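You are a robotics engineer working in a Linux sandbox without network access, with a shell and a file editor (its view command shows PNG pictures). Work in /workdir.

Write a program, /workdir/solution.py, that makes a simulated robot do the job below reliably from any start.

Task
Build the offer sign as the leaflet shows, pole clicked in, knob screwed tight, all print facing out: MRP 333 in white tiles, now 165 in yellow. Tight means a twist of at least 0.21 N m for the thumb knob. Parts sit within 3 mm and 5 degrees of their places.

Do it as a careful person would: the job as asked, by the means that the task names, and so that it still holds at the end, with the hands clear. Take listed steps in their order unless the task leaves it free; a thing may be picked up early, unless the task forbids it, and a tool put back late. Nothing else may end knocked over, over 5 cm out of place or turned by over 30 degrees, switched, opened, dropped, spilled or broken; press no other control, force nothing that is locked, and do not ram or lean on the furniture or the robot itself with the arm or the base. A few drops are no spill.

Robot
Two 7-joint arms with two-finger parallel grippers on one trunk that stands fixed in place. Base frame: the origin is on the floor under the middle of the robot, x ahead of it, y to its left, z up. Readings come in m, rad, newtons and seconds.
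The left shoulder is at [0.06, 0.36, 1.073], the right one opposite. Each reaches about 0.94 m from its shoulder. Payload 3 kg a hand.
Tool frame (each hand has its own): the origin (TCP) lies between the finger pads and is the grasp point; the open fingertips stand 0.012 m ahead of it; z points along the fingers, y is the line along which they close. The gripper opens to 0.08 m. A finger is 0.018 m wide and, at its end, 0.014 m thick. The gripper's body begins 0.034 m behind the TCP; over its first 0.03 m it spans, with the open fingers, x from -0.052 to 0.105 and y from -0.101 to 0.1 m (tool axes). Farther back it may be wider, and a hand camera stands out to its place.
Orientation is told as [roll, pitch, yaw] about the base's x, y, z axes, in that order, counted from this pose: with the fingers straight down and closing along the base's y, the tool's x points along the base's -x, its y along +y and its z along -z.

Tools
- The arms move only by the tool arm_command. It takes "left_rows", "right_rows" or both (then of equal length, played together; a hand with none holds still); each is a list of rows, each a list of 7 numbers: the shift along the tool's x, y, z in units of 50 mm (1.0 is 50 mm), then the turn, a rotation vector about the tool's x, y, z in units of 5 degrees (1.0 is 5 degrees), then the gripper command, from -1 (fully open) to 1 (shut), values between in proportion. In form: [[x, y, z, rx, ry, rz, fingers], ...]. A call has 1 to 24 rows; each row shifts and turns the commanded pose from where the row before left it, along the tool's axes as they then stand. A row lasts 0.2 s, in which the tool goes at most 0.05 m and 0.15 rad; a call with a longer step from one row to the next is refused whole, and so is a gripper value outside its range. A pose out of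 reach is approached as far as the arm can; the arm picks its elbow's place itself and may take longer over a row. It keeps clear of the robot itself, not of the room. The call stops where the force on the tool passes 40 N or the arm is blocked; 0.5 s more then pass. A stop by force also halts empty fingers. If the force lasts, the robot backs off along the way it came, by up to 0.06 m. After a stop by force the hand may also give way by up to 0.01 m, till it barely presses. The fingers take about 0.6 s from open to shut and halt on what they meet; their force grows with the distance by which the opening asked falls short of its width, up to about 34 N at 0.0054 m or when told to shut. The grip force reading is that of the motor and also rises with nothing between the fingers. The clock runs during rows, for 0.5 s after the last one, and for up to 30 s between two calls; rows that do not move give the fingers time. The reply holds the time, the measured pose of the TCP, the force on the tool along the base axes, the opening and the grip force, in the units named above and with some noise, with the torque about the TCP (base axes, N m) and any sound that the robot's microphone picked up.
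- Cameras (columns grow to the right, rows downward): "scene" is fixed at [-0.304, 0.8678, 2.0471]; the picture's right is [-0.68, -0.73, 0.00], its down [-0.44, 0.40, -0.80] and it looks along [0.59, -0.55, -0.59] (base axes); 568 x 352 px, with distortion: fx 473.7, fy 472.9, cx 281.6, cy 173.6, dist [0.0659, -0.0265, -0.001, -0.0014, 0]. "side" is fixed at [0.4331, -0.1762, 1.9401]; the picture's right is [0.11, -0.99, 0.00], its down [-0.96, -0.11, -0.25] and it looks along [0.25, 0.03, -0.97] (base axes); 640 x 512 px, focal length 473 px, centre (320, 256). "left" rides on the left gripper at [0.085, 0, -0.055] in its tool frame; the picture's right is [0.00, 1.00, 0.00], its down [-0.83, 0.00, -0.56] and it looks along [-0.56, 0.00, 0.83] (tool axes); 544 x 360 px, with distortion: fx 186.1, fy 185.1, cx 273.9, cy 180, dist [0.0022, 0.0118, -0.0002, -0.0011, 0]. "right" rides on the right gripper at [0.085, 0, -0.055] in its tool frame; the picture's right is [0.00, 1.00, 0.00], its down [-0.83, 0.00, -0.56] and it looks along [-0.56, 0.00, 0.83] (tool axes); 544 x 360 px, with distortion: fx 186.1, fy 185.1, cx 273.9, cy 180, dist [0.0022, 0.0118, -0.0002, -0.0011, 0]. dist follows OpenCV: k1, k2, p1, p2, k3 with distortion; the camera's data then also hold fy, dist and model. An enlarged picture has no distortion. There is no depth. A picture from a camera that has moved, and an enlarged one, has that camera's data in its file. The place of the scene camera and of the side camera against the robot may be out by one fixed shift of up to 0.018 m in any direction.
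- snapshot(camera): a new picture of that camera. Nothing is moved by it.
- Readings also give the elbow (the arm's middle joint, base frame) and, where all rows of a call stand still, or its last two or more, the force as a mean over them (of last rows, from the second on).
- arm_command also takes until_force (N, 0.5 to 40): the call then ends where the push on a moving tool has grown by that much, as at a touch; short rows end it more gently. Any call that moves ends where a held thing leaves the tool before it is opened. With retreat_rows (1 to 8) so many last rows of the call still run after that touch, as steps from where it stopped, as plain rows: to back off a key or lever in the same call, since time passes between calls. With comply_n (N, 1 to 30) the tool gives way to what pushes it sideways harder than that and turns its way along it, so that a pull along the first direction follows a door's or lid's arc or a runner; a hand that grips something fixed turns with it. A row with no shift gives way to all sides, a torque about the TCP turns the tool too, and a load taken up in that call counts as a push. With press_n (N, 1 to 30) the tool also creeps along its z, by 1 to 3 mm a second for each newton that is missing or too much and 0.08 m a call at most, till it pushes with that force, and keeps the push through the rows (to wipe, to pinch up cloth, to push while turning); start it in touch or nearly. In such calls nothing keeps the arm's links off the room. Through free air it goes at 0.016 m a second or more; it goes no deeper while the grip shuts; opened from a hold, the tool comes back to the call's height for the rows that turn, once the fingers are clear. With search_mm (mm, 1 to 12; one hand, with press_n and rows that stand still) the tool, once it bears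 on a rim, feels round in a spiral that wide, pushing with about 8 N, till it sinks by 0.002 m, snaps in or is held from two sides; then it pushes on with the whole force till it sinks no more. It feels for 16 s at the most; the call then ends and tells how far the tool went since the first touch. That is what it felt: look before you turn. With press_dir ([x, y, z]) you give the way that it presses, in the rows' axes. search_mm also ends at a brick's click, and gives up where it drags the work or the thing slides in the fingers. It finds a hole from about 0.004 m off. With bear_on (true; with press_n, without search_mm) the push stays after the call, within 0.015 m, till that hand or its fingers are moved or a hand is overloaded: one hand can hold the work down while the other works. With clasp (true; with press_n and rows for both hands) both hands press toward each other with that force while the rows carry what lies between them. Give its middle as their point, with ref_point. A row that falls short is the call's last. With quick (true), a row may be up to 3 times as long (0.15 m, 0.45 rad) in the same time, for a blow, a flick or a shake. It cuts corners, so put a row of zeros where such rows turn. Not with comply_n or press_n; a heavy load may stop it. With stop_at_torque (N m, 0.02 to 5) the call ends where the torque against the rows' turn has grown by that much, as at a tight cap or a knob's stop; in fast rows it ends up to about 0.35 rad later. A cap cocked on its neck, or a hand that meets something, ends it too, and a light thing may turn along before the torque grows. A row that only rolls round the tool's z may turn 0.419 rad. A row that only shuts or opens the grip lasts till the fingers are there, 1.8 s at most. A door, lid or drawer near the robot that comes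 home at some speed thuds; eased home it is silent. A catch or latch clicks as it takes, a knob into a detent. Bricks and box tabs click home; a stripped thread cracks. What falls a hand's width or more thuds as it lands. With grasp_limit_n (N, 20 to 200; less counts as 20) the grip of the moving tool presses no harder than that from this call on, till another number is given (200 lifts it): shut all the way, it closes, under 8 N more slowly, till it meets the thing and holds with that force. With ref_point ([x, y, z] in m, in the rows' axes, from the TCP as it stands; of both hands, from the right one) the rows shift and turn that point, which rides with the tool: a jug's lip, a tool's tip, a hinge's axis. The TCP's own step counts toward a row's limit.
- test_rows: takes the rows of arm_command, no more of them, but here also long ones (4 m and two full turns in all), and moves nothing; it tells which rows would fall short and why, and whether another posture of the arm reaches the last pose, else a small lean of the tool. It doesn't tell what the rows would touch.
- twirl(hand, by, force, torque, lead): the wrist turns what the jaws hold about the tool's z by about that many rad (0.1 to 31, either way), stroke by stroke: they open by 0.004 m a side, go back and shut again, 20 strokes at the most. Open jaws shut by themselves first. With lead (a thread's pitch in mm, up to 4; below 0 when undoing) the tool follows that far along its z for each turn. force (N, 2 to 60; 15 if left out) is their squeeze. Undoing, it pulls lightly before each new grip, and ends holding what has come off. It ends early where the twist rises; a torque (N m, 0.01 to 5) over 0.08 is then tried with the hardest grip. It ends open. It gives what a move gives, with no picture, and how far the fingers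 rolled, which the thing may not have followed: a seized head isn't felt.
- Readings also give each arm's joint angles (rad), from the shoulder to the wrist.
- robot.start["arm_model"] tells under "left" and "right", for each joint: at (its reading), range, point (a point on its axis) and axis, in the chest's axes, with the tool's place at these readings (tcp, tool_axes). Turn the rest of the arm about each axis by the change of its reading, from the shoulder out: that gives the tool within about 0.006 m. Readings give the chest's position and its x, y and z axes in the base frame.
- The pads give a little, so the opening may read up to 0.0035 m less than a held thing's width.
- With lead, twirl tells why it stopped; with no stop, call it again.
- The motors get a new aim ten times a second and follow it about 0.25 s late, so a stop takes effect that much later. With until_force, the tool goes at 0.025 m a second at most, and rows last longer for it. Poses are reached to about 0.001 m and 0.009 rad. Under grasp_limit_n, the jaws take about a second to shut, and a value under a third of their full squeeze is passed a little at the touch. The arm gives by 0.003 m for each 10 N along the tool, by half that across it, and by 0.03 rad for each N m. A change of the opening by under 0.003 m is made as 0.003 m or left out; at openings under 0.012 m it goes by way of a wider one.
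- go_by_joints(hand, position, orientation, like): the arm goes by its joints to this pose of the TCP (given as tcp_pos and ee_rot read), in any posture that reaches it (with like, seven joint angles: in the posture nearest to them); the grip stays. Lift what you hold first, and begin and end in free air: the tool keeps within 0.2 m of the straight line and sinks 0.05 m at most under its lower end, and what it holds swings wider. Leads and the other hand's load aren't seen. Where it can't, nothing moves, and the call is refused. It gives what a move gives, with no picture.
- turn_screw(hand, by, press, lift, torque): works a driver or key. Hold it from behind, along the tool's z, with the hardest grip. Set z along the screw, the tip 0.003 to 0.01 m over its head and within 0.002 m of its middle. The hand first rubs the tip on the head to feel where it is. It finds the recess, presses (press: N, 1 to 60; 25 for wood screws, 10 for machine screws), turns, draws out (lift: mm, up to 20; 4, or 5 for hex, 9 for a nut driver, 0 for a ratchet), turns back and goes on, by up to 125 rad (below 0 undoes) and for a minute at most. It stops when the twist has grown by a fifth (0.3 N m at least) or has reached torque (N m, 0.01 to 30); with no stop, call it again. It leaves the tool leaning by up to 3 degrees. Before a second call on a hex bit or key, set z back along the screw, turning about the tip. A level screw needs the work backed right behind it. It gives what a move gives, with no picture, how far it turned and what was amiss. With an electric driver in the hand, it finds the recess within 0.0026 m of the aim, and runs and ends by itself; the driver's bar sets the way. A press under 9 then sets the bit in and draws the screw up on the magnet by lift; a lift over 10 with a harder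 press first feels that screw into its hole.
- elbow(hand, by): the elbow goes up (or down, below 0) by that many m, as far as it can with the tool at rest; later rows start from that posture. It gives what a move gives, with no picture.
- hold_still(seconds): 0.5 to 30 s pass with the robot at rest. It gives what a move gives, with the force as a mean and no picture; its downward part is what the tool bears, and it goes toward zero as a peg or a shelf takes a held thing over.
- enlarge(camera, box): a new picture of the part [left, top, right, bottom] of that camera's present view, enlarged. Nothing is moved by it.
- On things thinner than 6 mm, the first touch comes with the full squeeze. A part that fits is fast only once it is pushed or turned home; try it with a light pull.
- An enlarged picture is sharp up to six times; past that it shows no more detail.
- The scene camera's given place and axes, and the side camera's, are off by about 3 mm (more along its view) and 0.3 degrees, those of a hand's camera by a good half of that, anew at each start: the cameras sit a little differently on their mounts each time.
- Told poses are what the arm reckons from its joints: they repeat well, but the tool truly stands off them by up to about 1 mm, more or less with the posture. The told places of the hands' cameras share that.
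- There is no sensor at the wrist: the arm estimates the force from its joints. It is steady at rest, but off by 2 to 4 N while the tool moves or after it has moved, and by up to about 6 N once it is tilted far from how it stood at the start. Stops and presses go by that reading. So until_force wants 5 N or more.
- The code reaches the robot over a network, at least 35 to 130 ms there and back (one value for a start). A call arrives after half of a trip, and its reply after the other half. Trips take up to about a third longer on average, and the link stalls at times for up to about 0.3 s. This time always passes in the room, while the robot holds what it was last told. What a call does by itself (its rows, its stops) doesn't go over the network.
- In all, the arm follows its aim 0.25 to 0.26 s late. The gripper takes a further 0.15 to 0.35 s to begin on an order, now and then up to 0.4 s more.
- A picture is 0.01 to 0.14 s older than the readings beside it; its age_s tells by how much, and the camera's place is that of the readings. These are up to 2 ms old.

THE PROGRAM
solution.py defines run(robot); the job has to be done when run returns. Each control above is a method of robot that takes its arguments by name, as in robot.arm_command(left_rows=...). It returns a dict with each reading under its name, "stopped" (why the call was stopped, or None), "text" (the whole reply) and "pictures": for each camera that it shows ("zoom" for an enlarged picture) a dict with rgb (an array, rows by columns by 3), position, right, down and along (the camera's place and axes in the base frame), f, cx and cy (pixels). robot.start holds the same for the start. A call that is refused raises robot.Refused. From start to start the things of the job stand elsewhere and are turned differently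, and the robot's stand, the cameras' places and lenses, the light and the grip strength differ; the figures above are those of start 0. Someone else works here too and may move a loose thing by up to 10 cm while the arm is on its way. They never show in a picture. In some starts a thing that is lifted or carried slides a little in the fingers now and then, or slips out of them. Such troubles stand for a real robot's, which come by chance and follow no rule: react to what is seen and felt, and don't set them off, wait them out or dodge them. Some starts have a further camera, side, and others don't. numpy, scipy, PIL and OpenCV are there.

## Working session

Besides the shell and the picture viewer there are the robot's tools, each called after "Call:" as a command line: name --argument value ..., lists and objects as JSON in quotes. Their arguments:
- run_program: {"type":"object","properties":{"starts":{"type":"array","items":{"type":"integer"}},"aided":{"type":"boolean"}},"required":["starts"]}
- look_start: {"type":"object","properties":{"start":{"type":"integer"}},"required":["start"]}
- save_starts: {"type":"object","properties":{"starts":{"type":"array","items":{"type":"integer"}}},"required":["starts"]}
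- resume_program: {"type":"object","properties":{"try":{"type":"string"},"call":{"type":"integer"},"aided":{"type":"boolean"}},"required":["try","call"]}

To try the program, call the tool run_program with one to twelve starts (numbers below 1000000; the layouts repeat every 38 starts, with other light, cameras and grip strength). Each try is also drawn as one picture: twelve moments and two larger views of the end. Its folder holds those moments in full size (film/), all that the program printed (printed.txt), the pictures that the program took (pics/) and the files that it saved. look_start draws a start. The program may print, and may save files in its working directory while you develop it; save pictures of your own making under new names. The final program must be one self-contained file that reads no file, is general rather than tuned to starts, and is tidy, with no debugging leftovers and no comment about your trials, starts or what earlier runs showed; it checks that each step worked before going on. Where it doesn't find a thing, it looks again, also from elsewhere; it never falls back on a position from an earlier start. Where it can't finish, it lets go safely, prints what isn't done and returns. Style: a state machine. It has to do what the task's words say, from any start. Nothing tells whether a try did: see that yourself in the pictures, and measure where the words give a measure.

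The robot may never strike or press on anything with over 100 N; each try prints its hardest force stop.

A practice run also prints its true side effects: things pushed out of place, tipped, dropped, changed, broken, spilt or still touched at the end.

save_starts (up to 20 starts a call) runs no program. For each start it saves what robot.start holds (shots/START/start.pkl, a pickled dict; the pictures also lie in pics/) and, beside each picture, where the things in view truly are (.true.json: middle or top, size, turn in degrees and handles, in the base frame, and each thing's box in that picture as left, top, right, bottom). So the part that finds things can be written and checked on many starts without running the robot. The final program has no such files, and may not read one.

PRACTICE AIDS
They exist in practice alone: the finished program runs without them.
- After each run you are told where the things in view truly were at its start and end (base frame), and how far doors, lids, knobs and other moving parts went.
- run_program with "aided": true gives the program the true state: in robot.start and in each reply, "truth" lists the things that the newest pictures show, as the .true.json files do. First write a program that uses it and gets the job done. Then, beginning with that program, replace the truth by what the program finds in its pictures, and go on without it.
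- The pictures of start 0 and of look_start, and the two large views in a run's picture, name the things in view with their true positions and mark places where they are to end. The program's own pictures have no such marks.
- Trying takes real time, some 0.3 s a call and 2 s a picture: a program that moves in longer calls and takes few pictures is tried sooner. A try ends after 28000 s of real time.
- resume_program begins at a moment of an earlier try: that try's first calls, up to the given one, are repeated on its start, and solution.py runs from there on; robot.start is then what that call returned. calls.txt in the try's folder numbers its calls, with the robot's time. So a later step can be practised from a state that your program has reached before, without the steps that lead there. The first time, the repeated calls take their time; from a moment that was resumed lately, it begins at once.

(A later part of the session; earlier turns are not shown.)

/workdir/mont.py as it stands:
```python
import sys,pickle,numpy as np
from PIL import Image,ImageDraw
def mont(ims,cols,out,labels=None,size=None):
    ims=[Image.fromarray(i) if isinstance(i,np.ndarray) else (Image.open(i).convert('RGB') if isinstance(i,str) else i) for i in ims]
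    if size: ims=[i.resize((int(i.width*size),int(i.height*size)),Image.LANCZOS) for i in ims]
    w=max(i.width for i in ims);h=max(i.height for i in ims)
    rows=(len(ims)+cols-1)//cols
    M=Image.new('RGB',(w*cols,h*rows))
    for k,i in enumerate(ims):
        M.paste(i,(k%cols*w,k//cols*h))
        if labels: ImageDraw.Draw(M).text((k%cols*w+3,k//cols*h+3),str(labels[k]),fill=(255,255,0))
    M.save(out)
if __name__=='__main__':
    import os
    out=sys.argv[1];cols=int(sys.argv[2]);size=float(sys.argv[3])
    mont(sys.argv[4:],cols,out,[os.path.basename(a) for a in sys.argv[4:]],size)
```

```bash
cd /workdir; ls runs | tail -30; ls runs/033_start11 | head -100; cat runs/033_start11/log.txt | cut -c1-220 | head -150
```

```text
031_start0
031_start1
031_start10
031_start14
031_start2
031_start33
032_start41
032_start43
032_start44
032_start45
032_start49
032_start50
032_start54
032_start56
032_start57
032_start61
032_start66
032_start69
033_start0
033_start1
033_start11
033_start13
033_start19
033_start2
033_start20
033_start21
033_start24
033_start6
033_start7
033_start8
calls.txt
film
film.png
find01.pkl
find02.pkl
find03.pkl
find04.pkl
find05.pkl
log.txt
o001_find_tile_rack.jpg
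o002_find_parts_holder.jpg
o003_find_foot.jpg
o004_find_frame.jpg
o005_find_tile_rack.jpg
o006_find_tile_rack.jpg
o007_find_parts_holder.jpg
o008_find_parts_holder.jpg
o009_find_foot.jpg
o010_find_foot.jpg
o011_find_frame.jpg
o012_find_frame.jpg
o013_find_knob.jpg
o014_find_knob.jpg
o015_foot.jpg
o016_foot.jpg
o017_find_foot.jpg
o018_find_foot.jpg
o019_pole.jpg
o020_pole.jpg
o021_foot.jpg
o022_side_foot.jpg
o023_held_pole.jpg
o024_foot.jpg
o025_pole.jpg
o026_frame.jpg
o027_frame.jpg
o028_frame.jpg
o029_tumble_frame.jpg
o030_tumble_frame.jpg
o031_frame.jpg
o032_frame.jpg
o033_pole.jpg
o034_find_foot.jpg
o035_find_foot.jpg
o036_pole.jpg
o037_tumble_pole.jpg
o038_find_pole.jpg
o039_find_pole.jpg
o040_find_pole.jpg
o041_tumble_pole.jpg
o042_tumble_pole.jpg
o043_tumble_pole.jpg
o044_tumble_pole.jpg
o045_tumble_pole.jpg
o046_tumble_pole.jpg
o047_pole.jpg
pics
printed.txt
solution.py
state0004.pkl
state0010.pkl
state0016.pkl
state0023.pkl
state0028.pkl
state0033.pkl
state0037.pkl
state0056.pkl
state0061.pkl
state0090.pkl
state0109.pkl
state0122.pkl
tum01.pkl
tum02.pkl
tum03.pkl
tum04.pkl
tum05.pkl
tum06.pkl
tum07.pkl
tum08.pkl
tum09.pkl
#0 0s/0s calibrate 
#4 0s/4s survey 
      o001 find tile rack 0.49 [679.9 184.2 876.0] h-0.3 t0.0  err [-0.1 -0.8  0.8] h-0 tilt0 16s
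      o002 find parts holder 0.40 [719.3 -375.0 876.0] h-0.0 t0.0  21s
      o003 find foot 0.38 [761.2 -112.6 875.7] h-5.4 t0.0  err [ 2.4  0.4 -0.1] h-0 tilt0 61s
      o004 find frame 0.24 [850.3 -388.9 884.0] h92.5 t0.0  err [2.6 1.4 1.5] h1 tilt3 88s
#10 4s/194s search tile rack
      o005 find tile rack 0.51 [680.4 184.0 876.0] h0.0 t0.0  13s
      o006 find tile rack 0.55 [680.1 184.1 876.0] h-0.0 t0.0  6s
      look_for tile rack True 0.62 
#16 41s/236s search parts holder
      o007 find parts holder 0.37 [720.3 -375.3 876.0] h0.2 t0.0  err [ 0.3 -0.3  0. ] h0 tilt0 10s
      o008 find parts holder 0.44 [720.0 -375.8 876.0] h-0.1 t0.0  err [-0.  -0.8  0. ] h-0 tilt0 4s
      look_for parts holder True 0.45  err [-0.2 -0.7  0.8] h0 tilt0
#23 53s/262s search foot
      o009 find foot 0.54 [760.0 -113.3 875.7] h-5.1 t0.0  err [ 1.2 -0.6 -0.1] h-0 tilt0 17s
      o010 find foot 0.57 [759.8 -113.3 875.7] h-5.1 t0.0  err [ 0.9 -0.6 -0.1] h-0 tilt0 5s
      look_for foot True 0.61  err [ 0.7 -0.5  0.2] h-0 tilt0
#28 62s/292s search frame
      o011 find frame 0.32 [849.9 -390.1 884.0] h92.5 t0.0  err [2.3 0.2 1.5] h0 tilt3 23s
      o012 find frame 0.36 [849.9 -390.8 884.0] h92.6 t0.0  err [ 2.3 -0.5  1.5] h1 tilt3 13s
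      look_for frame True 0.48  err [-0.  -0.5  1.1] h-0 tilt3
#33 74s/339s read_tiles 
       ['3', '8', '3', '2', '3', '5', '7', '1', '8', '6']
#37 84s/348s plan_pull 
      o013 find knob 0.49 [644.2 -579.8 876.0] h-6.0 t0.0  err [0.2 0.2 0. ] h56 tilt0 15s
      o014 find knob 0.63 [644.3 -580.3 876.0] h9.0 t0.0  err [ 0.3 -0.3  0. ] h71 tilt0 4s
      look_for knob True 0.61  err [ 0.2 -0.3  0.2] h71 tilt0
#43 96s/381s approach right foot  lean 0 cost 1.01 -> station
      o015 fit foot 0.61 moved [-0.8  0.5  0.7] 0.1deg  err [-0.1 -0.1  0.9] h-0 tilt0 
      o016 fit foot 0.61 moved [-0.1  0.1  0. ] 0.0deg  err [-0.2  0.   0.9] h-0 tilt0 
#48 107s/389s grasp 
      gap 24.8
#53 112s/393s drag [-8.  0.  0.]
#56 117s/398s search foot
      o017 find foot 0.56 [746.2 -113.9 875.7] h-5.1 t0.0  err [ 0.4 -0.2 -0.1] h-0 tilt0 14s
      o018 find foot 0.58 [745.5 -114.2 875.7] h-5.1 t0.0  err [-0.4 -0.5 -0.1] h-0 tilt0 4s
      look_for foot True 0.61  err [-0.2 -0.3 -0. ] h-0 tilt0
#61 125s/426s plan_pull 
#61 125s/428s approach right pole  lean 10 cost 1.12 -> foot
      o019 fit pole 0.62 moved [-0.3  0.1 -0. ] 0.5deg  err [-0.5 -0.7  1.3] h0 tilt0 
      o020 fit pole 0.66 moved [1.6 0.1 0. ] 0.3deg  err [ 1.1 -0.6  1.3] h0 tilt0 
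#66 134s/434s grasp 
      gap 15.9
DROPS [1, 3, 7, 9]
#74 143s/441s carry 
#76 150s/450s align 
      o021 fit foot 0.57 moved [-1.1  0.9  0.6] 0.0deg  err [-1.3  0.6  0.5] h0 tilt0 
      o022 side 0.47 bias [ 0.   0.2 -1. ] span 304 slant 58 yaw -30
      o023 held pole 2 0.52/0.52 moved [-0.2 -3.7  0.3] 0.8deg  err [-1.  -1.4  1.1] h1 tilt0
#83 158s/463s insert 
      height 1.5 [-0.9  1.3 10.1]
#84 162s/469s click 
       right arm_command #85 ['heard: snap'] [1.1, -2.6, 30.7] 0.0159
      press 30 {} [ 1.1 -1.9 -1.6] ["right joints allow a turn about the tool's z of: [3.491, -2.618]", 'heard: snap']
#87 166s/475s release 
#89 170s/477s verify 
      o024 fit foot 0.56 moved [0.4 0.2 0.1] 0.3deg  err [-0.9 -0.2  0.7] h0 tilt0 
      o025 fit pole 0.64 moved [0.1 0.4 0.1] 0.5deg  err [-0.9  0.7  0.1] h-90 tilt0 
      misfit 0.4 0.1 0.5
#90 170s/478s approach right frame  lean 5 cost 2.45 -> pole
      o026 fit frame 0.50 moved [-1.8 -0.2 -0.7] 0.7deg  err [-1.9 -0.7  0.4] h-0 tilt3 
      o027 fit frame 0.53 moved [ 0.  -0.1 -0.2] 0.4deg  err [-1.8 -0.8  0.2] h-0 tilt3 
#97 186s/493s grasp 
      gap 37.5
#105 194s/499s carry 
       right arm_command #106 ['heard: thud'] [1.7, -0.2, 0.3] 0.0513
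   FORCED DROP at [ 774.9 -300.5 1167.8] gap 0.0
      go failed right [ 738.1 -112.5 1127.8] miss [  25.5 -153.7   40.5] 51.5deg spare 19 twist 18 swing [-9.   0.7  0. ] q [0.11, 0.51, 0.07, 1.11, -0.12, 1.48, -2.21]
   SETBACK the right arm was stopped: the held thing left the tool 
#107 199s/507s recover 
#109 202s/509s search frame
      o028 fit frame 0.07 moved [-0.2  1.4  3. ] 3.5deg  err [-67.9 250.2  62.5] h-53 tilt0 FAILED
      o029 tum01 far 3 0.40 0.40 0.40 0.40 at [ 781.6 -358.6  945.3] y [ 0.7  0.7 -0. ] z [0. 0. 1.]  err [-0.4  0.4  1.3] h0 tilt0 15s
      o030 tum02 close 3 0.43 at [ 781.2 -359.4  945.7] y [0.7 0.7 0. ] z [ 0. -0.  1.]  err [-0.8 -0.4  1.7] h0 tilt0 9s
      look_round True 0.44  err [-0.8 -0.4  0.5] h0 tilt0
#122 233s/562s approach right frame  lean 9 cost 1.72 -> pole
      o031 fit frame 0.48 moved [-0.1  0.6  1. ] 0.2deg  err [-0.8  0.3  1.5] h0 tilt0 
      o032 fit frame 0.47 moved [ 0.4 -0.2 -0. ] 0.1deg  err [-0.4  0.1  1.5] h0 tilt0 
#127 247s/571s grasp 
      gap 23.8
#135 255s/578s carry 
#136 260s/586s align 
      o033 fit pole 0.00 moved [0. 0. 0.] 0.0deg  err [-1.1  0.4  0. ] h-90 tilt0 FAILED
   SETBACK the pole is not where it was 
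#138 260s/587s recover 
#140 263s/589s search foot
      o034 find foot 0.52 [747.2 -113.8 875.7] h-4.9 t0.0  err [ 1.3 -1.2 -0.1] h0 tilt0 4s
      o035 find foot 0.55 [746.6 -113.8 875.7] h-4.9 t0.0  err [ 0.8 -1.2 -0.1] h0 tilt0 2s
      look_for foot True 0.57  err [ 0.4 -1.2  0.7] h0 tilt0
      replan False pole cost 0.67
#148 278s/617s carry 
#150 288s/627s align 
      o036 fit pole 0.00 moved [0. 0. 0.] 0.0deg  err [ 0.3 -0.8  0. ] h-90 tilt0 FAILED
   SETBACK the pole is not where it was 
#152 288s/628s recover 
#154 290s/631s search pole
      o037 tum03 far 3 0.15 0.13 0.15 0.12 at [ 946.8 -223.9  924.9] y [ 0.1 -0.2  1. ] z [-0.6  0.8  0.3]  err [ 200.8 -110.9  -54.1] h-138 tilt0 11s
      look_round False 0.12 
      o038 find pole 0.46 [930.9 -196.5 896.0] h-23.3 t90.0  err [101.8 -47.7 -83. ] h-108 tilt0 7s
      o039 find pole 0.20 [612.2 -248.2 892.0] h-175.8 t90.0  err [ -43.5 -128.5  -87. ] h99 tilt0 12s
      o040 find pole 0.31 [618.4 -241.0 896.0] h179.9 t90.0  err [ -37.1 -128.   -83. ] h95 tilt0 2s
      look_for pole False 0.31  err [ -37.2 -127.8  -83. ] h95 tilt0
      o041 tum04 far 3 0.15 0.15 0.14 0.16 at [ 910.1 -231.   910. ] y [-0.  0.  1.] z [-0.7  0.7 -0. ]  err [ 164.1 -118.   -69. ] h-130 tilt0 13s
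      look_round False 0.14 
      o042 tum05 far 3 0.42 0.44 0.38 0.34 at [793.7 199.5 883.4] y [-0.   0.1 -1. ] z [ 0.2 -1.  -0.1]  err [ 47.7 312.5 -95.6] h-162 tilt0 9s
      o043 tum06 close 3 0.23 0.19 0.19 0.18 at [793.2 196.7 884.3] y [ 0.  -0.1  1. ] z [ 0.1 -1.  -0.1]  err [ 47.2 309.7 -94.7] h13 tilt0 5s
      look_round False 0.24 
      o044 tum07 far 3 0.17 0.16 0.17 0.12 at [ 585.8 -470.7  912.6] y [-0.2  0.8  0.6] z [ 0.2 -0.6  0.8]  err [-160.2 -357.7  -66.4] h19 tilt0 18s
      look_round False 0.17 
      o045 tum08 far 3 0.34 0.32 0.32 0.31 at [776.7 284.3 886.1] y [ 0.  -0.1 -1. ] z [-0.2  1.  -0.1]  err [ 30.7 397.3 -92.9] h15 tilt0 20s
      o046 tum09 close 3 0.55 0.53 0.54 0.53 at [778.2 286.3 890.3] y [-0. -0. -1.] z [ 0.2 -1.   0. ]  err [ 32.2 399.3 -88.7] h-163 tilt0 17s
      look_round True 0.56  err [ 32.4 399.3 -87. ] h-163 tilt0
      replan False pole cost 0.67
#211 455s/964s carry 
      go failed right [685.6 113.9 947. ] miss [ 5.2 -0.3 11.4] 1.8deg spare 3 twist -162 swing [-8.8 -1.8  0. ] q [0.67, 1.1, 0.01, 0.63, -0.14, 1.46, 2.08]
   SETBACK the right arm fell short 
#214 470s/987s recover 
      replan False pole cost 0.67
#222 479s/1005s carry 
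      go failed right [685.6 113.9 947. ] miss [ 3.5  1.  11. ] 1.4deg spare 3 twist -162 swing [-8.8 -1.8  0. ] q [0.74, 1.09, -0.16, 0.65, 0.0, 1.45, 2.03]
   SETBACK the right arm fell short 
#224 481s/1009s recover 
      replan False pole cost 0.67
#232 490s/1026s carry 
      go failed right [685.6 113.9 947. ] miss [ 3.4  0.5 10.8] 1.7deg spare 3 twist -162 swing [-8.8 -1.8  0. ] q [0.74, 1.08, -0.17, 0.68, 0.0, 1.44, 2.03]
   SETBACK the right arm fell short 
#234 492s/1031s recover 
      replan False pole cost 0.67
#242 501s/1048s carry 
      go failed right [685.6 113.9 947. ] miss [3.7 1.3 7.5] 1.4deg spare 3 twist -162 swing [-8.8 -1.8  0. ] q [0.74, 1.11, -0.17, 0.63, 0.02, 1.46, 2.03]
   SETBACK the right arm fell short 
#244 503s/1053s recover 
      replan False pole cost 0.67
#252 513s/1070s carry 
#253 514s/1072s align 
      o047 fit pole 0.05 moved [-2.5 -1.6 -0.1] 1.0deg  err [ 29.8 397.7 -87.1] h-164 tilt0 FAILED
   SETBACK the pole is not where it was 
#255 514s/1073s recover 
#263 523s/1088s search pole
      look_round False 0.05 
      look_round False 0.05 
      look_round False 0.05 
      look_round False 0.05 
      look_round False 0.05 
      look_round False 0.05 
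#263 523s/1372s give_up 
       right arm_command #264 ['stopped in row 14 (right hand): touch; the commanded pose no'] [0.2, -0.3, 0.4] 0.024
#266 560s/1421s finish 
```

```bash
cd /workdir; python3 mont.py v/a.png 2 1 runs/033_start11/o032* runs/033_start11/o033* runs/033_start11/o036* runs/033_start11/o046* ; grep -v "^      o0[01]\|look_for" runs/033_start8/log.txt | cut -c1-200 | sed -n 8,110p
```

```text
       ['3', '8', '3', '2', '3', '5', '7', '1', '8', '6']
#37 82s/401s plan_pull 
#48 103s/441s approach right pole  lean 10 cost 1.12 -> foot
#53 111s/446s grasp 
      gap 16.0
DROPS [1, 7, 9, 10]
#61 120s/454s carry 
#63 127s/462s align 
      o020 side 0.49 bias [-0.1  0.3  1.3] span 291 slant 67 yaw -29
      o021 held pole 2 0.61/0.61 moved [-0.1 -1.4  0.5] 0.6deg  err [ 0.3 -0.1  0.7] h0 tilt0
#73 137s/476s insert 
       right arm_command #74 ['stopped in row 18 (right hand): touch; the commanded pose no'] [1.0, 1.5, 2.0] 0.016
      height 2.0 [1.  1.5 2. ]
#74 142s/482s click 
       right arm_command #75 ['heard: snap'] [-6.0, -0.4, 29.2] 0.016
      press 30 {} [-0.4  1.4 -1.2] ["right joints allow a turn about the tool's z of: [3.316, -2.793]", 'heard: snap']
#77 146s/488s release 
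#79 149s/490s verify 
      o022 fit foot 0.53 moved [0.1 0.5 0.1] 0.1deg  err [0.5 0.6 0.3] h-0 tilt0 
      o023 fit pole 0.65 moved [-0.1 -0.1  0.6] 0.8deg  err [0.3 0.4 0.2] h-89 tilt0 
      misfit 0.1 0.6 0.8
#80 149s/490s approach right frame  lean 9 cost 1.18 -> pole
      o024 fit frame 0.48 moved [ 1.2 -0.7  0. ] 0.2deg  err [ 1.2 -0.6  1.2] h-0 tilt0 
      o025 fit frame 0.43 moved [-0.2 -0.   0. ] 0.1deg  err [ 1.  -0.6  1.3] h-0 tilt0 
#86 161s/500s grasp 
      gap 23.8
#93 169s/508s carry 
       right arm_command #94 ['heard: thud'] [1.6, 0.2, -0.8] 0.0378
   FORCED DROP at [ 705.2 -216.4 1173.5] gap 0.0
      go failed right [ 719.    -2.4 1124.5] miss [ -67.6 -163.    60.5] 2.9deg spare 39 twist 101 swing [-0.7 -9.   0. ] q [0.03, 0.1, 0.32, 1.7, -0.1, 1.2, -2.74]
   SETBACK the right arm was stopped: the held thing left the tool 
#95 173s/513s recover 
#97 176s/514s search frame
      o026 fit frame 0.11 moved [-2.1 -0.   5. ] 1.5deg  err [-23.4 250.8  64.2] h-3 tilt0 FAILED
      o027 tum01 far 3 0.41 0.41 0.41 0.41 at [ 711.1 -251.3  944.6] y [ 1. -0. -0.] z [0. 0. 1.]  err [ 1.1 -0.3  0.6] h-0 tilt0 22s
      o028 tum02 close 3 0.43 0.43 0.43 0.43 at [ 710.6 -250.8  945.1] y [ 1. -0. -0.] z [ 0. -0.  1.]  err [0.6 0.2 1.1] h-0 tilt0 10s
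      look_round True 0.44  err [0.6 0.2 0.5] h-0 tilt0
#111 214s/577s approach right frame  lean 9 cost 1.75 -> pole
      o029 fit frame 0.56 moved [-0.2  0.2  1.1] 0.0deg  err [0.4 0.4 1.6] h-0 tilt0 
      o030 fit frame 0.57 moved [ 0.2  0.2 -0.6] 0.1deg  err [0.6 0.6 1. ] h-0 tilt0 
#116 228s/587s grasp 
      gap 23.8
#124 236s/594s carry 
#125 241s/599s align 
      o031 fit pole 0.00 moved [0. 0. 0.] 0.0deg  err [ 0.4  0.5 -0.3] h-89 tilt0 FAILED
   SETBACK the pole is not where it was 
#127 241s/600s recover 
#129 244s/602s search foot
      o032 find foot 0.52 [720.1 -2.4 875.7] h-4.2 t0.0  err [ 1.2  0.7 -0.1] h-0 tilt0 4s
      o033 find foot 0.54 [719.5 -2.5 875.7] h-4.2 t0.0  err [ 0.7  0.6 -0.1] h-0 tilt0 1s
      replan False pole cost 0.68
#136 258s/629s carry 
#138 269s/640s align 
      o034 fit pole 0.00 moved [0. 0. 0.] 0.0deg  err [ 0.5  0.7 -1.1] h-89 tilt0 FAILED
   SETBACK the pole is not where it was 
#140 269s/642s recover 
#142 272s/644s search pole
      o035 tum03 far 3 0.29 0.28 0.22 0.21 at [737.  195.  917.2] y [ 0.2 -0.3  0.9] z [ 0.5 -0.7 -0.4]  err [ 18.  198.  -61.8] h40 tilt0 18s
      o036 tum04 close 3 0.37 0.35 0.35 0.33 at [755.4 247.4 901.7] y [-0.   0.1 -1. ] z [-0.2  1.   0.1]  err [ 36.4 250.4 -77.3] h18 tilt0 7s
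      o037 tum05 close 3 0.24 0.24 0.22 at [749.1 212.5 895.8] y [ 0.1 -0.3  0.9] z [-0.4  0.9  0.3]  err [ 30.1 215.5 -83.2] h-151 tilt0 12s
      look_round False 0.24 
      o038 find pole 0.55 [747.7 -0.2 884.0] h-176.8 t90.0  err [119.1   7.8 -95. ] h98 tilt0 5s
      o039 find pole 0.26 [894.3 -48.8 884.0] h-90.3 t90.0  err [175.8  44.7 -95. ] h-175 tilt0 3s
      o040 find pole 0.34 [870.4 -204.4 892.0] h-99.4 t90.0  err [ 166.2 -112.1  -87. ] h176 tilt0 3s
      o041 find pole 0.21 [576.8 -143.6 892.0] h-176.2 t90.0  err [ -51.9 -134.7  -87. ] h99 tilt0 4s
      o042 find pole 0.32 [719.4 -92.5 896.0] h-4.6 t90.0  err [-89.8 -82.3 -83. ] h-90 tilt0 5s
      o043 tum06 far 3 0.14 0.13 0.13 at [ 770.  -181.5  916.7] y [ 0.2 -0.3  0.9] z [ 0.5 -0.8 -0.4]  err [  51.  -178.5  -62.3] h35 tilt0 16s
      look_round False 0.14 
      o044 tum07 far 3 0.32 0.30 at [749.2 279.5 882.5] y [-0.   0.1  1. ] z [ 0.1 -1.   0.1]  err [ 30.2 282.5 -96.5] h14 tilt0 22s
      o045 tum08 close 3 0.25 0.19 0.19 0.18 at [745.9 279.6 896.1] y [-0.   0.2  1. ] z [ 0.  -1.   0.2]  err [ 26.9 282.6 -82.9] h7 tilt0 15s
      look_round False 0.24 
      o046 tum09 far 3 0.14 0.13 0.13 0.13 at [ 858.8 -407.4  918.5] y [0. 0. 1.] z [-0.1 -1.   0. ]  err [ 139.8 -404.4  -60.5] h-1 tilt0 12s
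      look_round False 0.14 
      o047 tum10 far 3 0.33 0.31 0.32 0.30 at [725.9 389.9 895.7] y [-0.   0.1  1. ] z [ 0.1 -1.   0.1]  err [  6.9 392.9 -83.3] h11 tilt0 11s
      o048 tum11 close 3 0.49 0.32 0.32 0.31 at [731.5 391.7 888.6] y [-0.  0.  1.] z [ 0.2 -1.   0. ]  err [ 12.5 394.7 -90.4] h14 tilt0 5s
      o049 tum12 close 3 0.39 0.39 0.36 at [718.8 436.3 895.7] y [ 0. -0.  1.] z [ 0.2 -1.  -0. ]  err [ -0.2 439.3 -83.3] h16 tilt0 9s
      look_round False 0.39 
      o050 tum13 far 3 0.16 0.15 0.14 0.14 at [ 687.9 -568.8  948.1] y [ 0.  -0.5  0.9] z [-0.1  0.8  0.5]  err [ -31.1 -565.8  -30.9] h-168 tilt0 27s
      look_round False 0.15 
      o051 find pole 0.20 [911.6 -99.8 884.0] h-91.1 t90.0  err [194.4  -6.3 -95. ] h-176 tilt0 12s
      o052 find pole 0.32 [915.8 121.6 884.0] h89.4 t90.0  err [195.8  34.1 -95. ] h4 tilt0 10s
      o053 find pole 0.49 [512.1 41.0 884.0] h90.1 t90.0  err [-206.8  -46.5  -95. ] h5 tilt0 12s
      o054 find pole 0.44 [504.9 -12.5 884.0] h90.0 t90.0  err [-214.1 -100.   -95. ] h5 tilt0 7s
      o055 find pole 0.47 [411.0 122.4 884.0] h90.0 t90.0  err [-308.1   34.9  -95. ] h5 tilt0 11s
      o056 find pole 0.49 [481.4 38.9 884.0] h3.5 t90.0  err [-327.9   36.3  -95. ] h-81 tilt0 6s
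      o057 find pole 0.20 [889.3 -197.0 884.0] h95.8 t90.0  err [ 179.4 -284.1  -95. ] h11 tilt0 12s
      o058 find pole 0.33 [571.2 -142.5 892.0] h90.1 t90.0  err [-147.7 -230.   -87. ] h5 tilt0 17s
      o059 find pole 0.32 [569.2 -145.4 892.0] h89.9 t90.0  err [-150.  -232.9  -87. ] h5 tilt0 7s
      o060 find pole 0.36 [571.7 -145.2 892.0] h90.0 t90.0  err [-147.3 -232.7  -87. ] h5 tilt0 13s
      o061 find pole 0.31 [569.7 -145.6 892.0] h89.9 t90.0  err [-149.6 -233.1  -87. ] h5 tilt0 11s
      find pole nothing
      o062 find pole 0.28 [912.1 -100.3 884.0] h-89.9 t90.0  err [192.9  -6.8 -95. ] h-175 tilt0 6s
      o063 find pole 0.38 [610.1 -82.4 896.0] h-94.3 t90.0  err [-102.    10.8  -83. ] h-179 tilt0 7s
      o064 find pole 0.40 [612.8 -84.6 896.0] h-94.3 t90.0  err [-99.5   8.7 -83. ] h-179 tilt0 10s
      o065 find pole 0.41 [527.6 -97.0 884.0] h-89.9 t90.0  err [-191.5   -3.5  -95. ] h-175 tilt0 9s
      o066 find pole 0.42 [528.4 -60.8 884.0] h-89.7 t90.0  err [-191.1   32.7  -95. ] h-175 tilt0 4s
      find pole nothing
      o067 find pole 0.38 [572.5 -142.8 892.0] h90.1 t90.0  err [-146.4 -230.3  -87. ] h5 tilt0 5s
      o068 find pole 0.30 [567.0 -146.6 892.0] h89.8 t90.0  err [-152.3 -234.1  -87. ] h5 tilt0 7s
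      o069 find pole 0.39 [412.4 -209.0 884.0] h-119.7 t90.0  err [-261.7 -127.5  -95. ] h155 tilt0 4s
      o070 find pole 0.19 [494.4 -279.7 884.0] h-95.5 t90.0  err [-216.  -186.6  -95. ] h180 tilt0 3s
      o071 find pole 0.23 [672.5 240.0 896.0] h-91.2 t90.0  err [-44.6 333.5 -83. ] h-176 tilt0 6s
      o072 find pole 0.27 [673.2 434.0 892.0] h87.4 t90.0  err [-49.8 346.6 -87. ] h2 tilt0 2s
```

View /workdir/v/a.png

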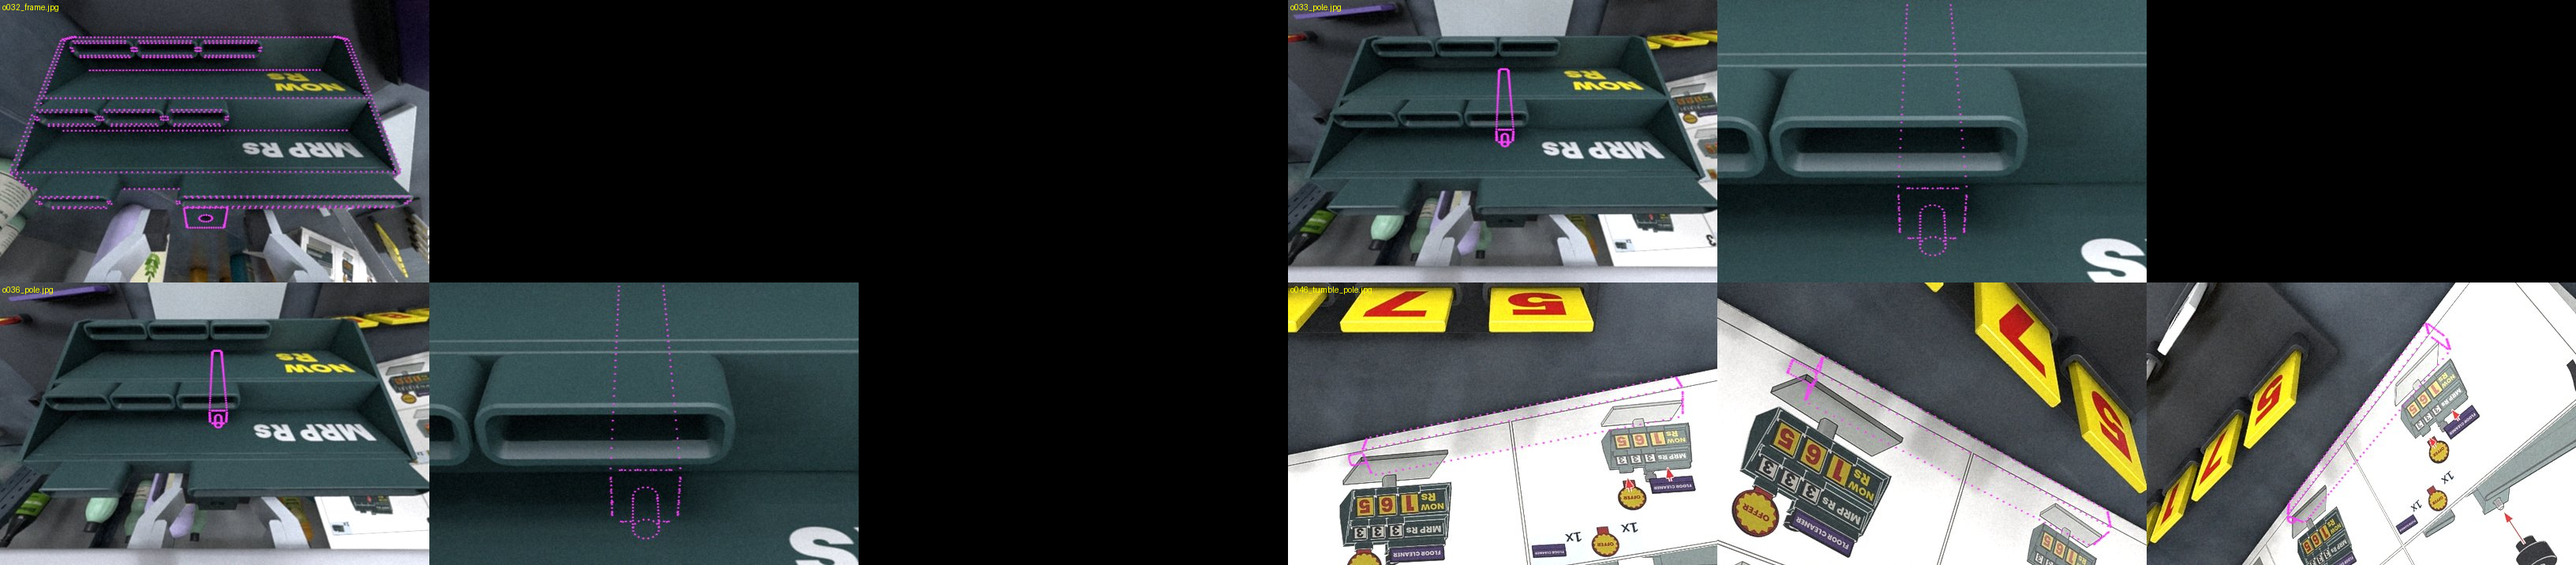

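```bash
cd /workdir; grep -n "FORCED\|SETBACK" runs/033_start21/log.txt | cut -c1-160; n=$(grep -n "frame is not where" runs/033_start21/log.txt | head -1 | cut -d: -f1); sed -n "$((n-32)),$((n+22))p" runs/033_start21/log.txt | cut -c1-220
```

```text
39:   FORCED DROP at [ 701.6 -429.6 1177. ] gap 0.0
41:   SETBACK the right arm was stopped: the held thing left the tool 
166:   FORCED DROP at [ 547.1  349.7 1085.6] gap 0.0
168:   SETBACK the left arm was stopped: the held thing left the tool 
196:   SETBACK the frame is not where it was 
206:   SETBACK the frame is not where it was 
#277 573s/943s carry 
       left arm_command #278 ['heard: thud'] [-0.3, 1.0, -1.2] 0.0428
   FORCED DROP at [ 547.1  349.7 1085.6] gap 0.0
      go failed left [ 663.6  -80.8 1085.6] miss [-102.1  376.6   -0. ] 2.9deg spare 107 twist 87 swing [  0.4 -28.    0. ] q [-0.3, -0.35, 0.44, 2.55, 0.17, 0.44, -0.02]
   SETBACK the left arm was stopped: the held thing left the tool 
#279 578s/947s recover 
#281 580s/948s search white tile
      o063 fit white tile 0.11 moved [ 0.5 -0.4  5.7] 0.2deg  err [ 115.9 -202.1  128.9] h1 tilt0 FAILED
      o064 fit white tile 0.19 moved [0.1 0.6 2.3] 0.8deg  err [-36.   12.6  22.1] h91 tilt90 FAILED
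      o065 tum01 far 3 0.67 0.69 0.64 0.70 at [585.5 338.9 885.7] y [ 0.1 -0.  -1. ] z [-0.1 -1.   0. ]  err [-1.5  0.9 -0.3] h-1 tilt90 19s
      o066 tum02 close 3 0.68 0.67 0.66 0.65 at [586.4 339.  884.9] y [ 0. -0. -1.] z [-0. -1.  0.]  err [-0.6  1.  -1.1] h0 tilt90 4s
      look_round True 0.68  err [-0.6  0.8 -0.1] h1 tilt90
#297 613s/1003s approach left white tile 3 lean 0 cost 7.64 -> station MAKESHIFT at [  4.  -11.7  21.5] z[-0.  1. -0.] w42 put lean 0
      o067 fit white tile 0.77 moved [-0.8  0.1  0.6] 0.3deg  err [-1.4  0.9  0.5] h0 tilt90 
      o068 fit white tile 0.75 moved [0.3 0.1 0.1] 0.1deg  err [-1.1  1.   0.5] h0 tilt90 
#302 622s/1011s grasp 
      gap 42.0
#308 630s/1021s carry 
#309 634s/1026s align 
      o069 held white tile 1 0.71/0.72 moved [-0.   0.1 -0.2] 0.9deg  err [-0.7  0.3  0.9] h-0 tilt90
#315 638s/1034s insert 
       left arm_command #316 ['stopped in row 4 (left hand): touch; the commanded pose now '] [0.0, 0.2, 0.6] 0.042
      height 0.8 [0.  0.2 0.6]
#316 640s/1036s release 
#318 642s/1039s approach left white tile 3 lean 46 cost 4.02 -> frame MAKESHIFT at [  0.  -12.6  21.5] z[ 0.   0.7 -0.7] w29 put lean 44
      o070 fit white tile 0.83 moved [1.1 0.2 2.1] 0.3deg  err [0.1 1.1 2. ] h-0 tilt90 
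      o071 fit white tile 0.85 moved [ 0.   0.3 -0.4] 0.1deg  err [0.2 1.4 1.5] h-0 tilt90 
#323 650s/1045s grasp 
      gap 28.6
#331 659s/1053s carry 
#333 668s/1064s align 
      o072 fit frame 0.27 moved [-0.3  0.5 -1.4] 0.3deg  err [ 0.3  1.1 -1.2] h0 tilt0 FAILED
   SETBACK the frame is not where it was 
#335 668s/1065s recover 
#337 670s/1068s search foot
      o073 find foot 0.48 [711.3 -74.6 875.7] h0.9 t0.0  err [-0.7  1.7 -0.1] h-0 tilt0 12s
      o074 find foot 0.52 [711.6 -74.9 875.7] h1.1 t0.0  err [-0.4  1.3 -0.1] h0 tilt0 6s
      look_for foot True 0.54  err [-0.9  1.4  0.4] h-0 tilt0
      replan False frame cost 0.86
#344 687s/1110s carry 
#346 697s/1122s align 
      o075 fit frame 0.28 moved [-0.3  0.5 -1.8] 0.3deg  err [ 0.   1.  -1.6] h-0 tilt0 FAILED
   SETBACK the frame is not where it was 
#348 697s/1124s recover 
#350 700s/1126s search frame
      o076 tum03 far 3 0.13 0.12 0.12 0.13 at [697.1 -86.4 976. ] y [ 0.7 -0.1  0.7] z [-0.6 -0.4  0.7]  err [ 17.1 -10.4 -27. ] h11 tilt0 34s
      look_round False 0.13 
      o077 find frame 0.16 [751.5 -82.8 884.0] h1.0 t0.0  err [ 40.8  -7.3 -58.5] h-0 tilt0 27s
      o078 find frame 0.15 [744.4 -91.4 888.0] h1.6 t0.0  err [ 33.7 -16.3 -54.5] h1 tilt0 11s
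      o079 find frame 0.15 [734.5 -37.7 884.0] h0.3 t0.0  err [ 23.7  38.1 -58.5] h-1 tilt0 24s
      o080 tum04 far 3 0.11 0.12 0.11 0.12 at [709.9 -99.8 982.8] y [0.5 0.1 0.8] z [-0.8  0.3  0.5]  err [ 29.9 -23.8 -20.2] h-14 tilt0 32s
      look_round False 0.12 
      o081 tum05 far 3 0.11 0.07 0.08 0.07 at [658.7  20.3 983.5] y [0.6 0.1 0.8] z [-0.6 -0.5  0.6]  err [-21.3  96.3 -19.5] h26 tilt0 36s
      look_round False 0.07 
      o082 tum06 far 3 0.06 0.07 0.06 0.06 at [ 710.7 -180.2  942.5] y [-1.   0.2 -0.1] z [-0.1  0.1  1. ]  err [  30.7 -104.2  -60.5] h165 tilt0 27s
```

```bash
cd /workdir; grep -n "FORCED\|SETBACK" runs/033_start7/log.txt | cut -c1-160; n=$(grep -n "did not go in" runs/033_start7/log.txt | head -1 | cut -d: -f1); sed -n "$((n-42)),$((n+40))p" runs/033_start7/log.txt | cut -c1-220
```

```text
36:   FORCED DROP at [ 751.6 -343.3 1176.6] gap 0.0
38:   SETBACK the right arm was stopped: the held thing left the tool 
113:   FORCED DROP at [ 651.5   64.4 1122.6] gap 0.0
115:   SETBACK the left arm was stopped: the held thing left the tool 
131:   SETBACK the left arm was stopped: stopped in row 12 (left hand): the held thing left the tool; the commanded pose is now the measured one 
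140:   SETBACK the yellow tile is not where it was 
170:   SETBACK the yellow tile did not go in height 12.3
183:   SETBACK the left arm fell short 
187:   SETBACK the left arm fell short 
191:   SETBACK arm_command was refused: row 1 steps farther than a row can; nothing moved 
195:   SETBACK the left arm fell short 
199:   SETBACK the left arm fell short 
203:   SETBACK the left arm fell short 
207:   SETBACK the left arm fell short 
211:   SETBACK the left arm fell short 
215:   SETBACK arm_command was refused: row 1 steps farther than a row can; nothing moved 
#209 539s/903s carry 
       left arm_command #210 ['stopped in row 12 (left hand): the held thing left the tool;'] [-0.9, 3.3, 0.6] 0.0104
      go failed left [555.8 601.6 902. ] miss [ 0.2  0.6 48.6] 0.3deg spare 255 twist 4 swing [-0.  0.  0.] q [-0.1, 0.18, -0.36, 2.19, 0.09, 0.79, -0.78]
   SETBACK the left arm was stopped: stopped in row 12 (left hand): the held thing left the tool; the commanded pose is now the measured one 
#210 542s/907s recover 
#212 545s/909s search yellow tile
      o049 tum03 far 3 0.68 0.68 0.68 0.68 at [574.6 589.  879.5] y [0. 0. 1.] z [ 0.9 -0.3 -0. ]  err [-1.4  1.   1.5] h180 tilt90 20s
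      o050 tum04 close 3 0.79 0.79 0.79 0.78 at [575.1 588.5 878.4] y [-0. -0.  1.] z [ 0.9 -0.3 -0. ]  err [-0.9  0.5  0.4] h180 tilt90 8s
      look_round True 0.78  err [-0.9  0.5 -0.1] h180 tilt90
#226 577s/967s approach left yellow tile 1 lean 0 cost 10.76 -> station MAKESHIFT at [ 0.  11.7 30.5] z[-0. -1. -0.] w39 put lean 0
      o051 fit yellow tile 0.87 moved [0.2 0.2 0.9] 0.3deg  err [-0.7  0.7  0.8] h180 tilt90 
      o052 fit yellow tile 0.05 moved [ 1.5 -0.1  0.1] 0.1deg  err [-88.2  -9.4   0.8] h180 tilt90 FAILED
   SETBACK the yellow tile is not where it was 
#231 587s/974s recover 
#233 590s/976s search yellow tile
      o053 tum05 far 3 0.69 0.68 0.69 at [663.8 599.6 877.1] y [-0.1 -0.   1. ] z [ 0.9 -0.3  0.1]  err [-1.2  1.6 -0.9] h180 tilt90 10s
      o054 tum06 close 3 0.79 0.79 0.79 0.79 at [664.1 599.4 878. ] y [-0. -0.  1.] z [ 0.9 -0.3 -0. ]  err [-0.9  1.4 -0. ] h180 tilt90 7s
      look_round True 0.79  err [-0.9  1.4 -0.1] h180 tilt90
#246 619s/1020s approach left yellow tile 1 lean 0 cost 10.76 -> station MAKESHIFT at [ 0.  11.7 30.5] z[-0. -1. -0.] w39 put lean 0
      o055 fit yellow tile 0.86 moved [ 0.3 -0.3  0.4] 0.4deg  err [-0.6  1.   0.3] h179 tilt90 
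      o056 fit yellow tile 0.86 moved [-0.1  0.2 -0.2] 0.1deg  err [-0.7  1.2  0.1] h179 tilt90 
#250 628s/1027s grasp 
      gap 38.8
#254 634s/1033s carry 
#255 635s/1035s align 
      o057 held yellow tile 1 0.85/0.85 moved [-0.1 -0.   0.1] 0.3deg  err [-0.5  0.6  0.2] h-180 tilt90
#262 641s/1045s insert 
       left arm_command #263 ['stopped in row 4 (left hand): touch; the commanded pose now '] [-0.3, 1.7, -0.5] 0.0388
      height 0.6 [-0.3  1.7 -0.5]
#263 643s/1047s release 
#265 645s/1050s approach left yellow tile 1 lean 38 cost 7.26 -> tile rack MAKESHIFT at [ 0.  12.5 59.5] z[-0.  -0.8 -0.6] w39 put lean 52
      o058 fit yellow tile 0.87 moved [-0.2 -0.2  0.8] 0.2deg  err [-0.4  0.3  0.7] h180 tilt90 
      o059 fit yellow tile 0.88 moved [ 0.2  0.  -0.1] 0.0deg  err [-0.2  0.3  0.7] h180 tilt90 
#270 650s/1055s grasp 
       left arm_command #276 ['stopped in row 8 (left hand): touch; the commanded pose now '] [-0.1, -0.6, 1.0] 0.048
      gap 38.8
#278 660s/1064s carry 
#280 668s/1074s align 
      o060 fit tile rack 0.62 moved [ 0.  -0.4 -0.9] 0.0deg  err [-0.5  0.4  0.7] h0 tilt0 
      o061 side 0.74 bias [ 0.8 -0.5 -1. ] span 337 slant 68 yaw 66
      o062 held yellow tile 2 0.68/0.69 moved [0.1 0.1 0.4] 0.8deg  err [-0.3  0.1  0.8] h180 tilt179
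#292 682s/1095s insert 
   SETBACK the yellow tile did not go in height 12.3
#293 684s/1097s recover 
      replan False tile rack cost 3.67
#297 689s/1104s carry 
#300 696s/1113s align 
      o063 fit tile rack 0.62 moved [ 0.2 -0.2  0.2] 0.0deg  err [-0.3  0.2  0.9] h0 tilt0 
      o064 side 0.52 bias [ 1.1  0.  -1. ] span 343 slant 56 yaw 92
      o065 held yellow tile 2 0.67/0.67 moved [0.1 0.2 0.2] 0.5deg  err [ 0.2 -0.2  0.7] h179 tilt180
#311 708s/1134s insert 
      height 11.3 [-0.6  2.7 -0.9]
#312 710s/1137s release 
#314 713s/1142s approach left yellow tile 1 lean 0 cost 2.77 -> tile rack
      go failed left [ 657.7  335.2 1002.2] miss [-10.4   1.5 -15. ] 53.5deg spare 192 twist -43 swing [ 0. -0.  0.] q [2.84, -0.42, -2.66, 1.74, 2.73, -0.58, -3.52]
   SETBACK the left arm fell short 
#318 725s/1152s recover 
#320 728s/1154s approach left yellow tile 1 lean 9 cost 2.86 -> tile rack
      go failed left [ 657.7  335.2 1002.2] miss [-12.6   2.6 -17.9] 53.4deg spare 190 twist -40 swing [ 9.  0. -0.] q [2.82, -0.42, -2.64, 1.75, 2.7, -0.57, -3.55]
   SETBACK the left arm fell short 
#322 730s/1156s recover 
#324 732s/1160s approach left yellow tile 1 lean 9 cost 2.91 -> tile rack
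      go failed left [ 657.7  335.2 1002.2] miss [-13.6   2.4 -17.8] 134.0deg spare 190 twist 140 swing [ 9.  0. -0.] q [2.83, -0.42, -2.65, 1.75, 2.7, -0.58, -3.51]
   SETBACK arm_command was refused: row 1 steps farther than a row can; nothing moved 
#326 734s/1162s recover 
#328 736s/1166s approach left yellow tile 1 lean 18 cost 2.95 -> tile rack
      go failed left [ 657.7  335.2 1002.2] miss [-15.4   3.6 -20.2] 56.5deg spare 187 twist -37 swing [18.  0. -0.] q [2.83, -0.41, -2.64, 1.76, 2.68, -0.57, -3.53]
   SETBACK the left arm fell short 
#330 739s/1168s recover 
#332 741s/1171s approach left yellow tile 1 lean 27 cost 3.05 -> tile rack
      go failed left [ 657.7  335.2 1002.2] miss [-17.9   5.  -22.6] 58.3deg spare 184 twist -34 swing [27.  0. -0.] q [2.84, -0.42, -2.64, 1.77, 2.64, -0.58, -3.54]
   SETBACK the left arm fell short 
#334 744s/1174s recover 
#336 746s/1177s approach left yellow tile 1 lean 18 cost 3.06 -> tile rack
      go failed left [ 657.7  335.2 1002.2] miss [-20.6   4.7 -24.7] 44.7deg spare 193 twist -49 swing [-18.  -0.   0.] q [2.81, -0.41, -2.63, 1.77, 2.7, -0.57, -3.66]
   SETBACK the left arm fell short 
#338 749s/1180s recover 
#340 751s/1184s approach left yellow tile 1 lean 0 cost 3.37 -> tile rack
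      go failed left [ 657.7  335.2 1002.2] miss [-21.5   3.5 -26.7] 43.6deg spare 192 twist -43 swing [ 0. -0.  0.] q [2.8, -0.42, -2.61, 1.78, 2.67, -0.57, -3.66]
   SETBACK the left arm fell short 
#342 754s/1186s recover 
#344 756s/1189s approach left yellow tile 1 lean 9 cost 3.46 -> tile rack
      go failed left [ 657.7  335.2 1002.2] miss [-22.5   3.7 -29.1] 44.6deg spare 190 twist -40 swing [ 9.  0. -0.] q [2.8, -0.42, -2.6, 1.79, 2.64, -0.56, -3.66]
```

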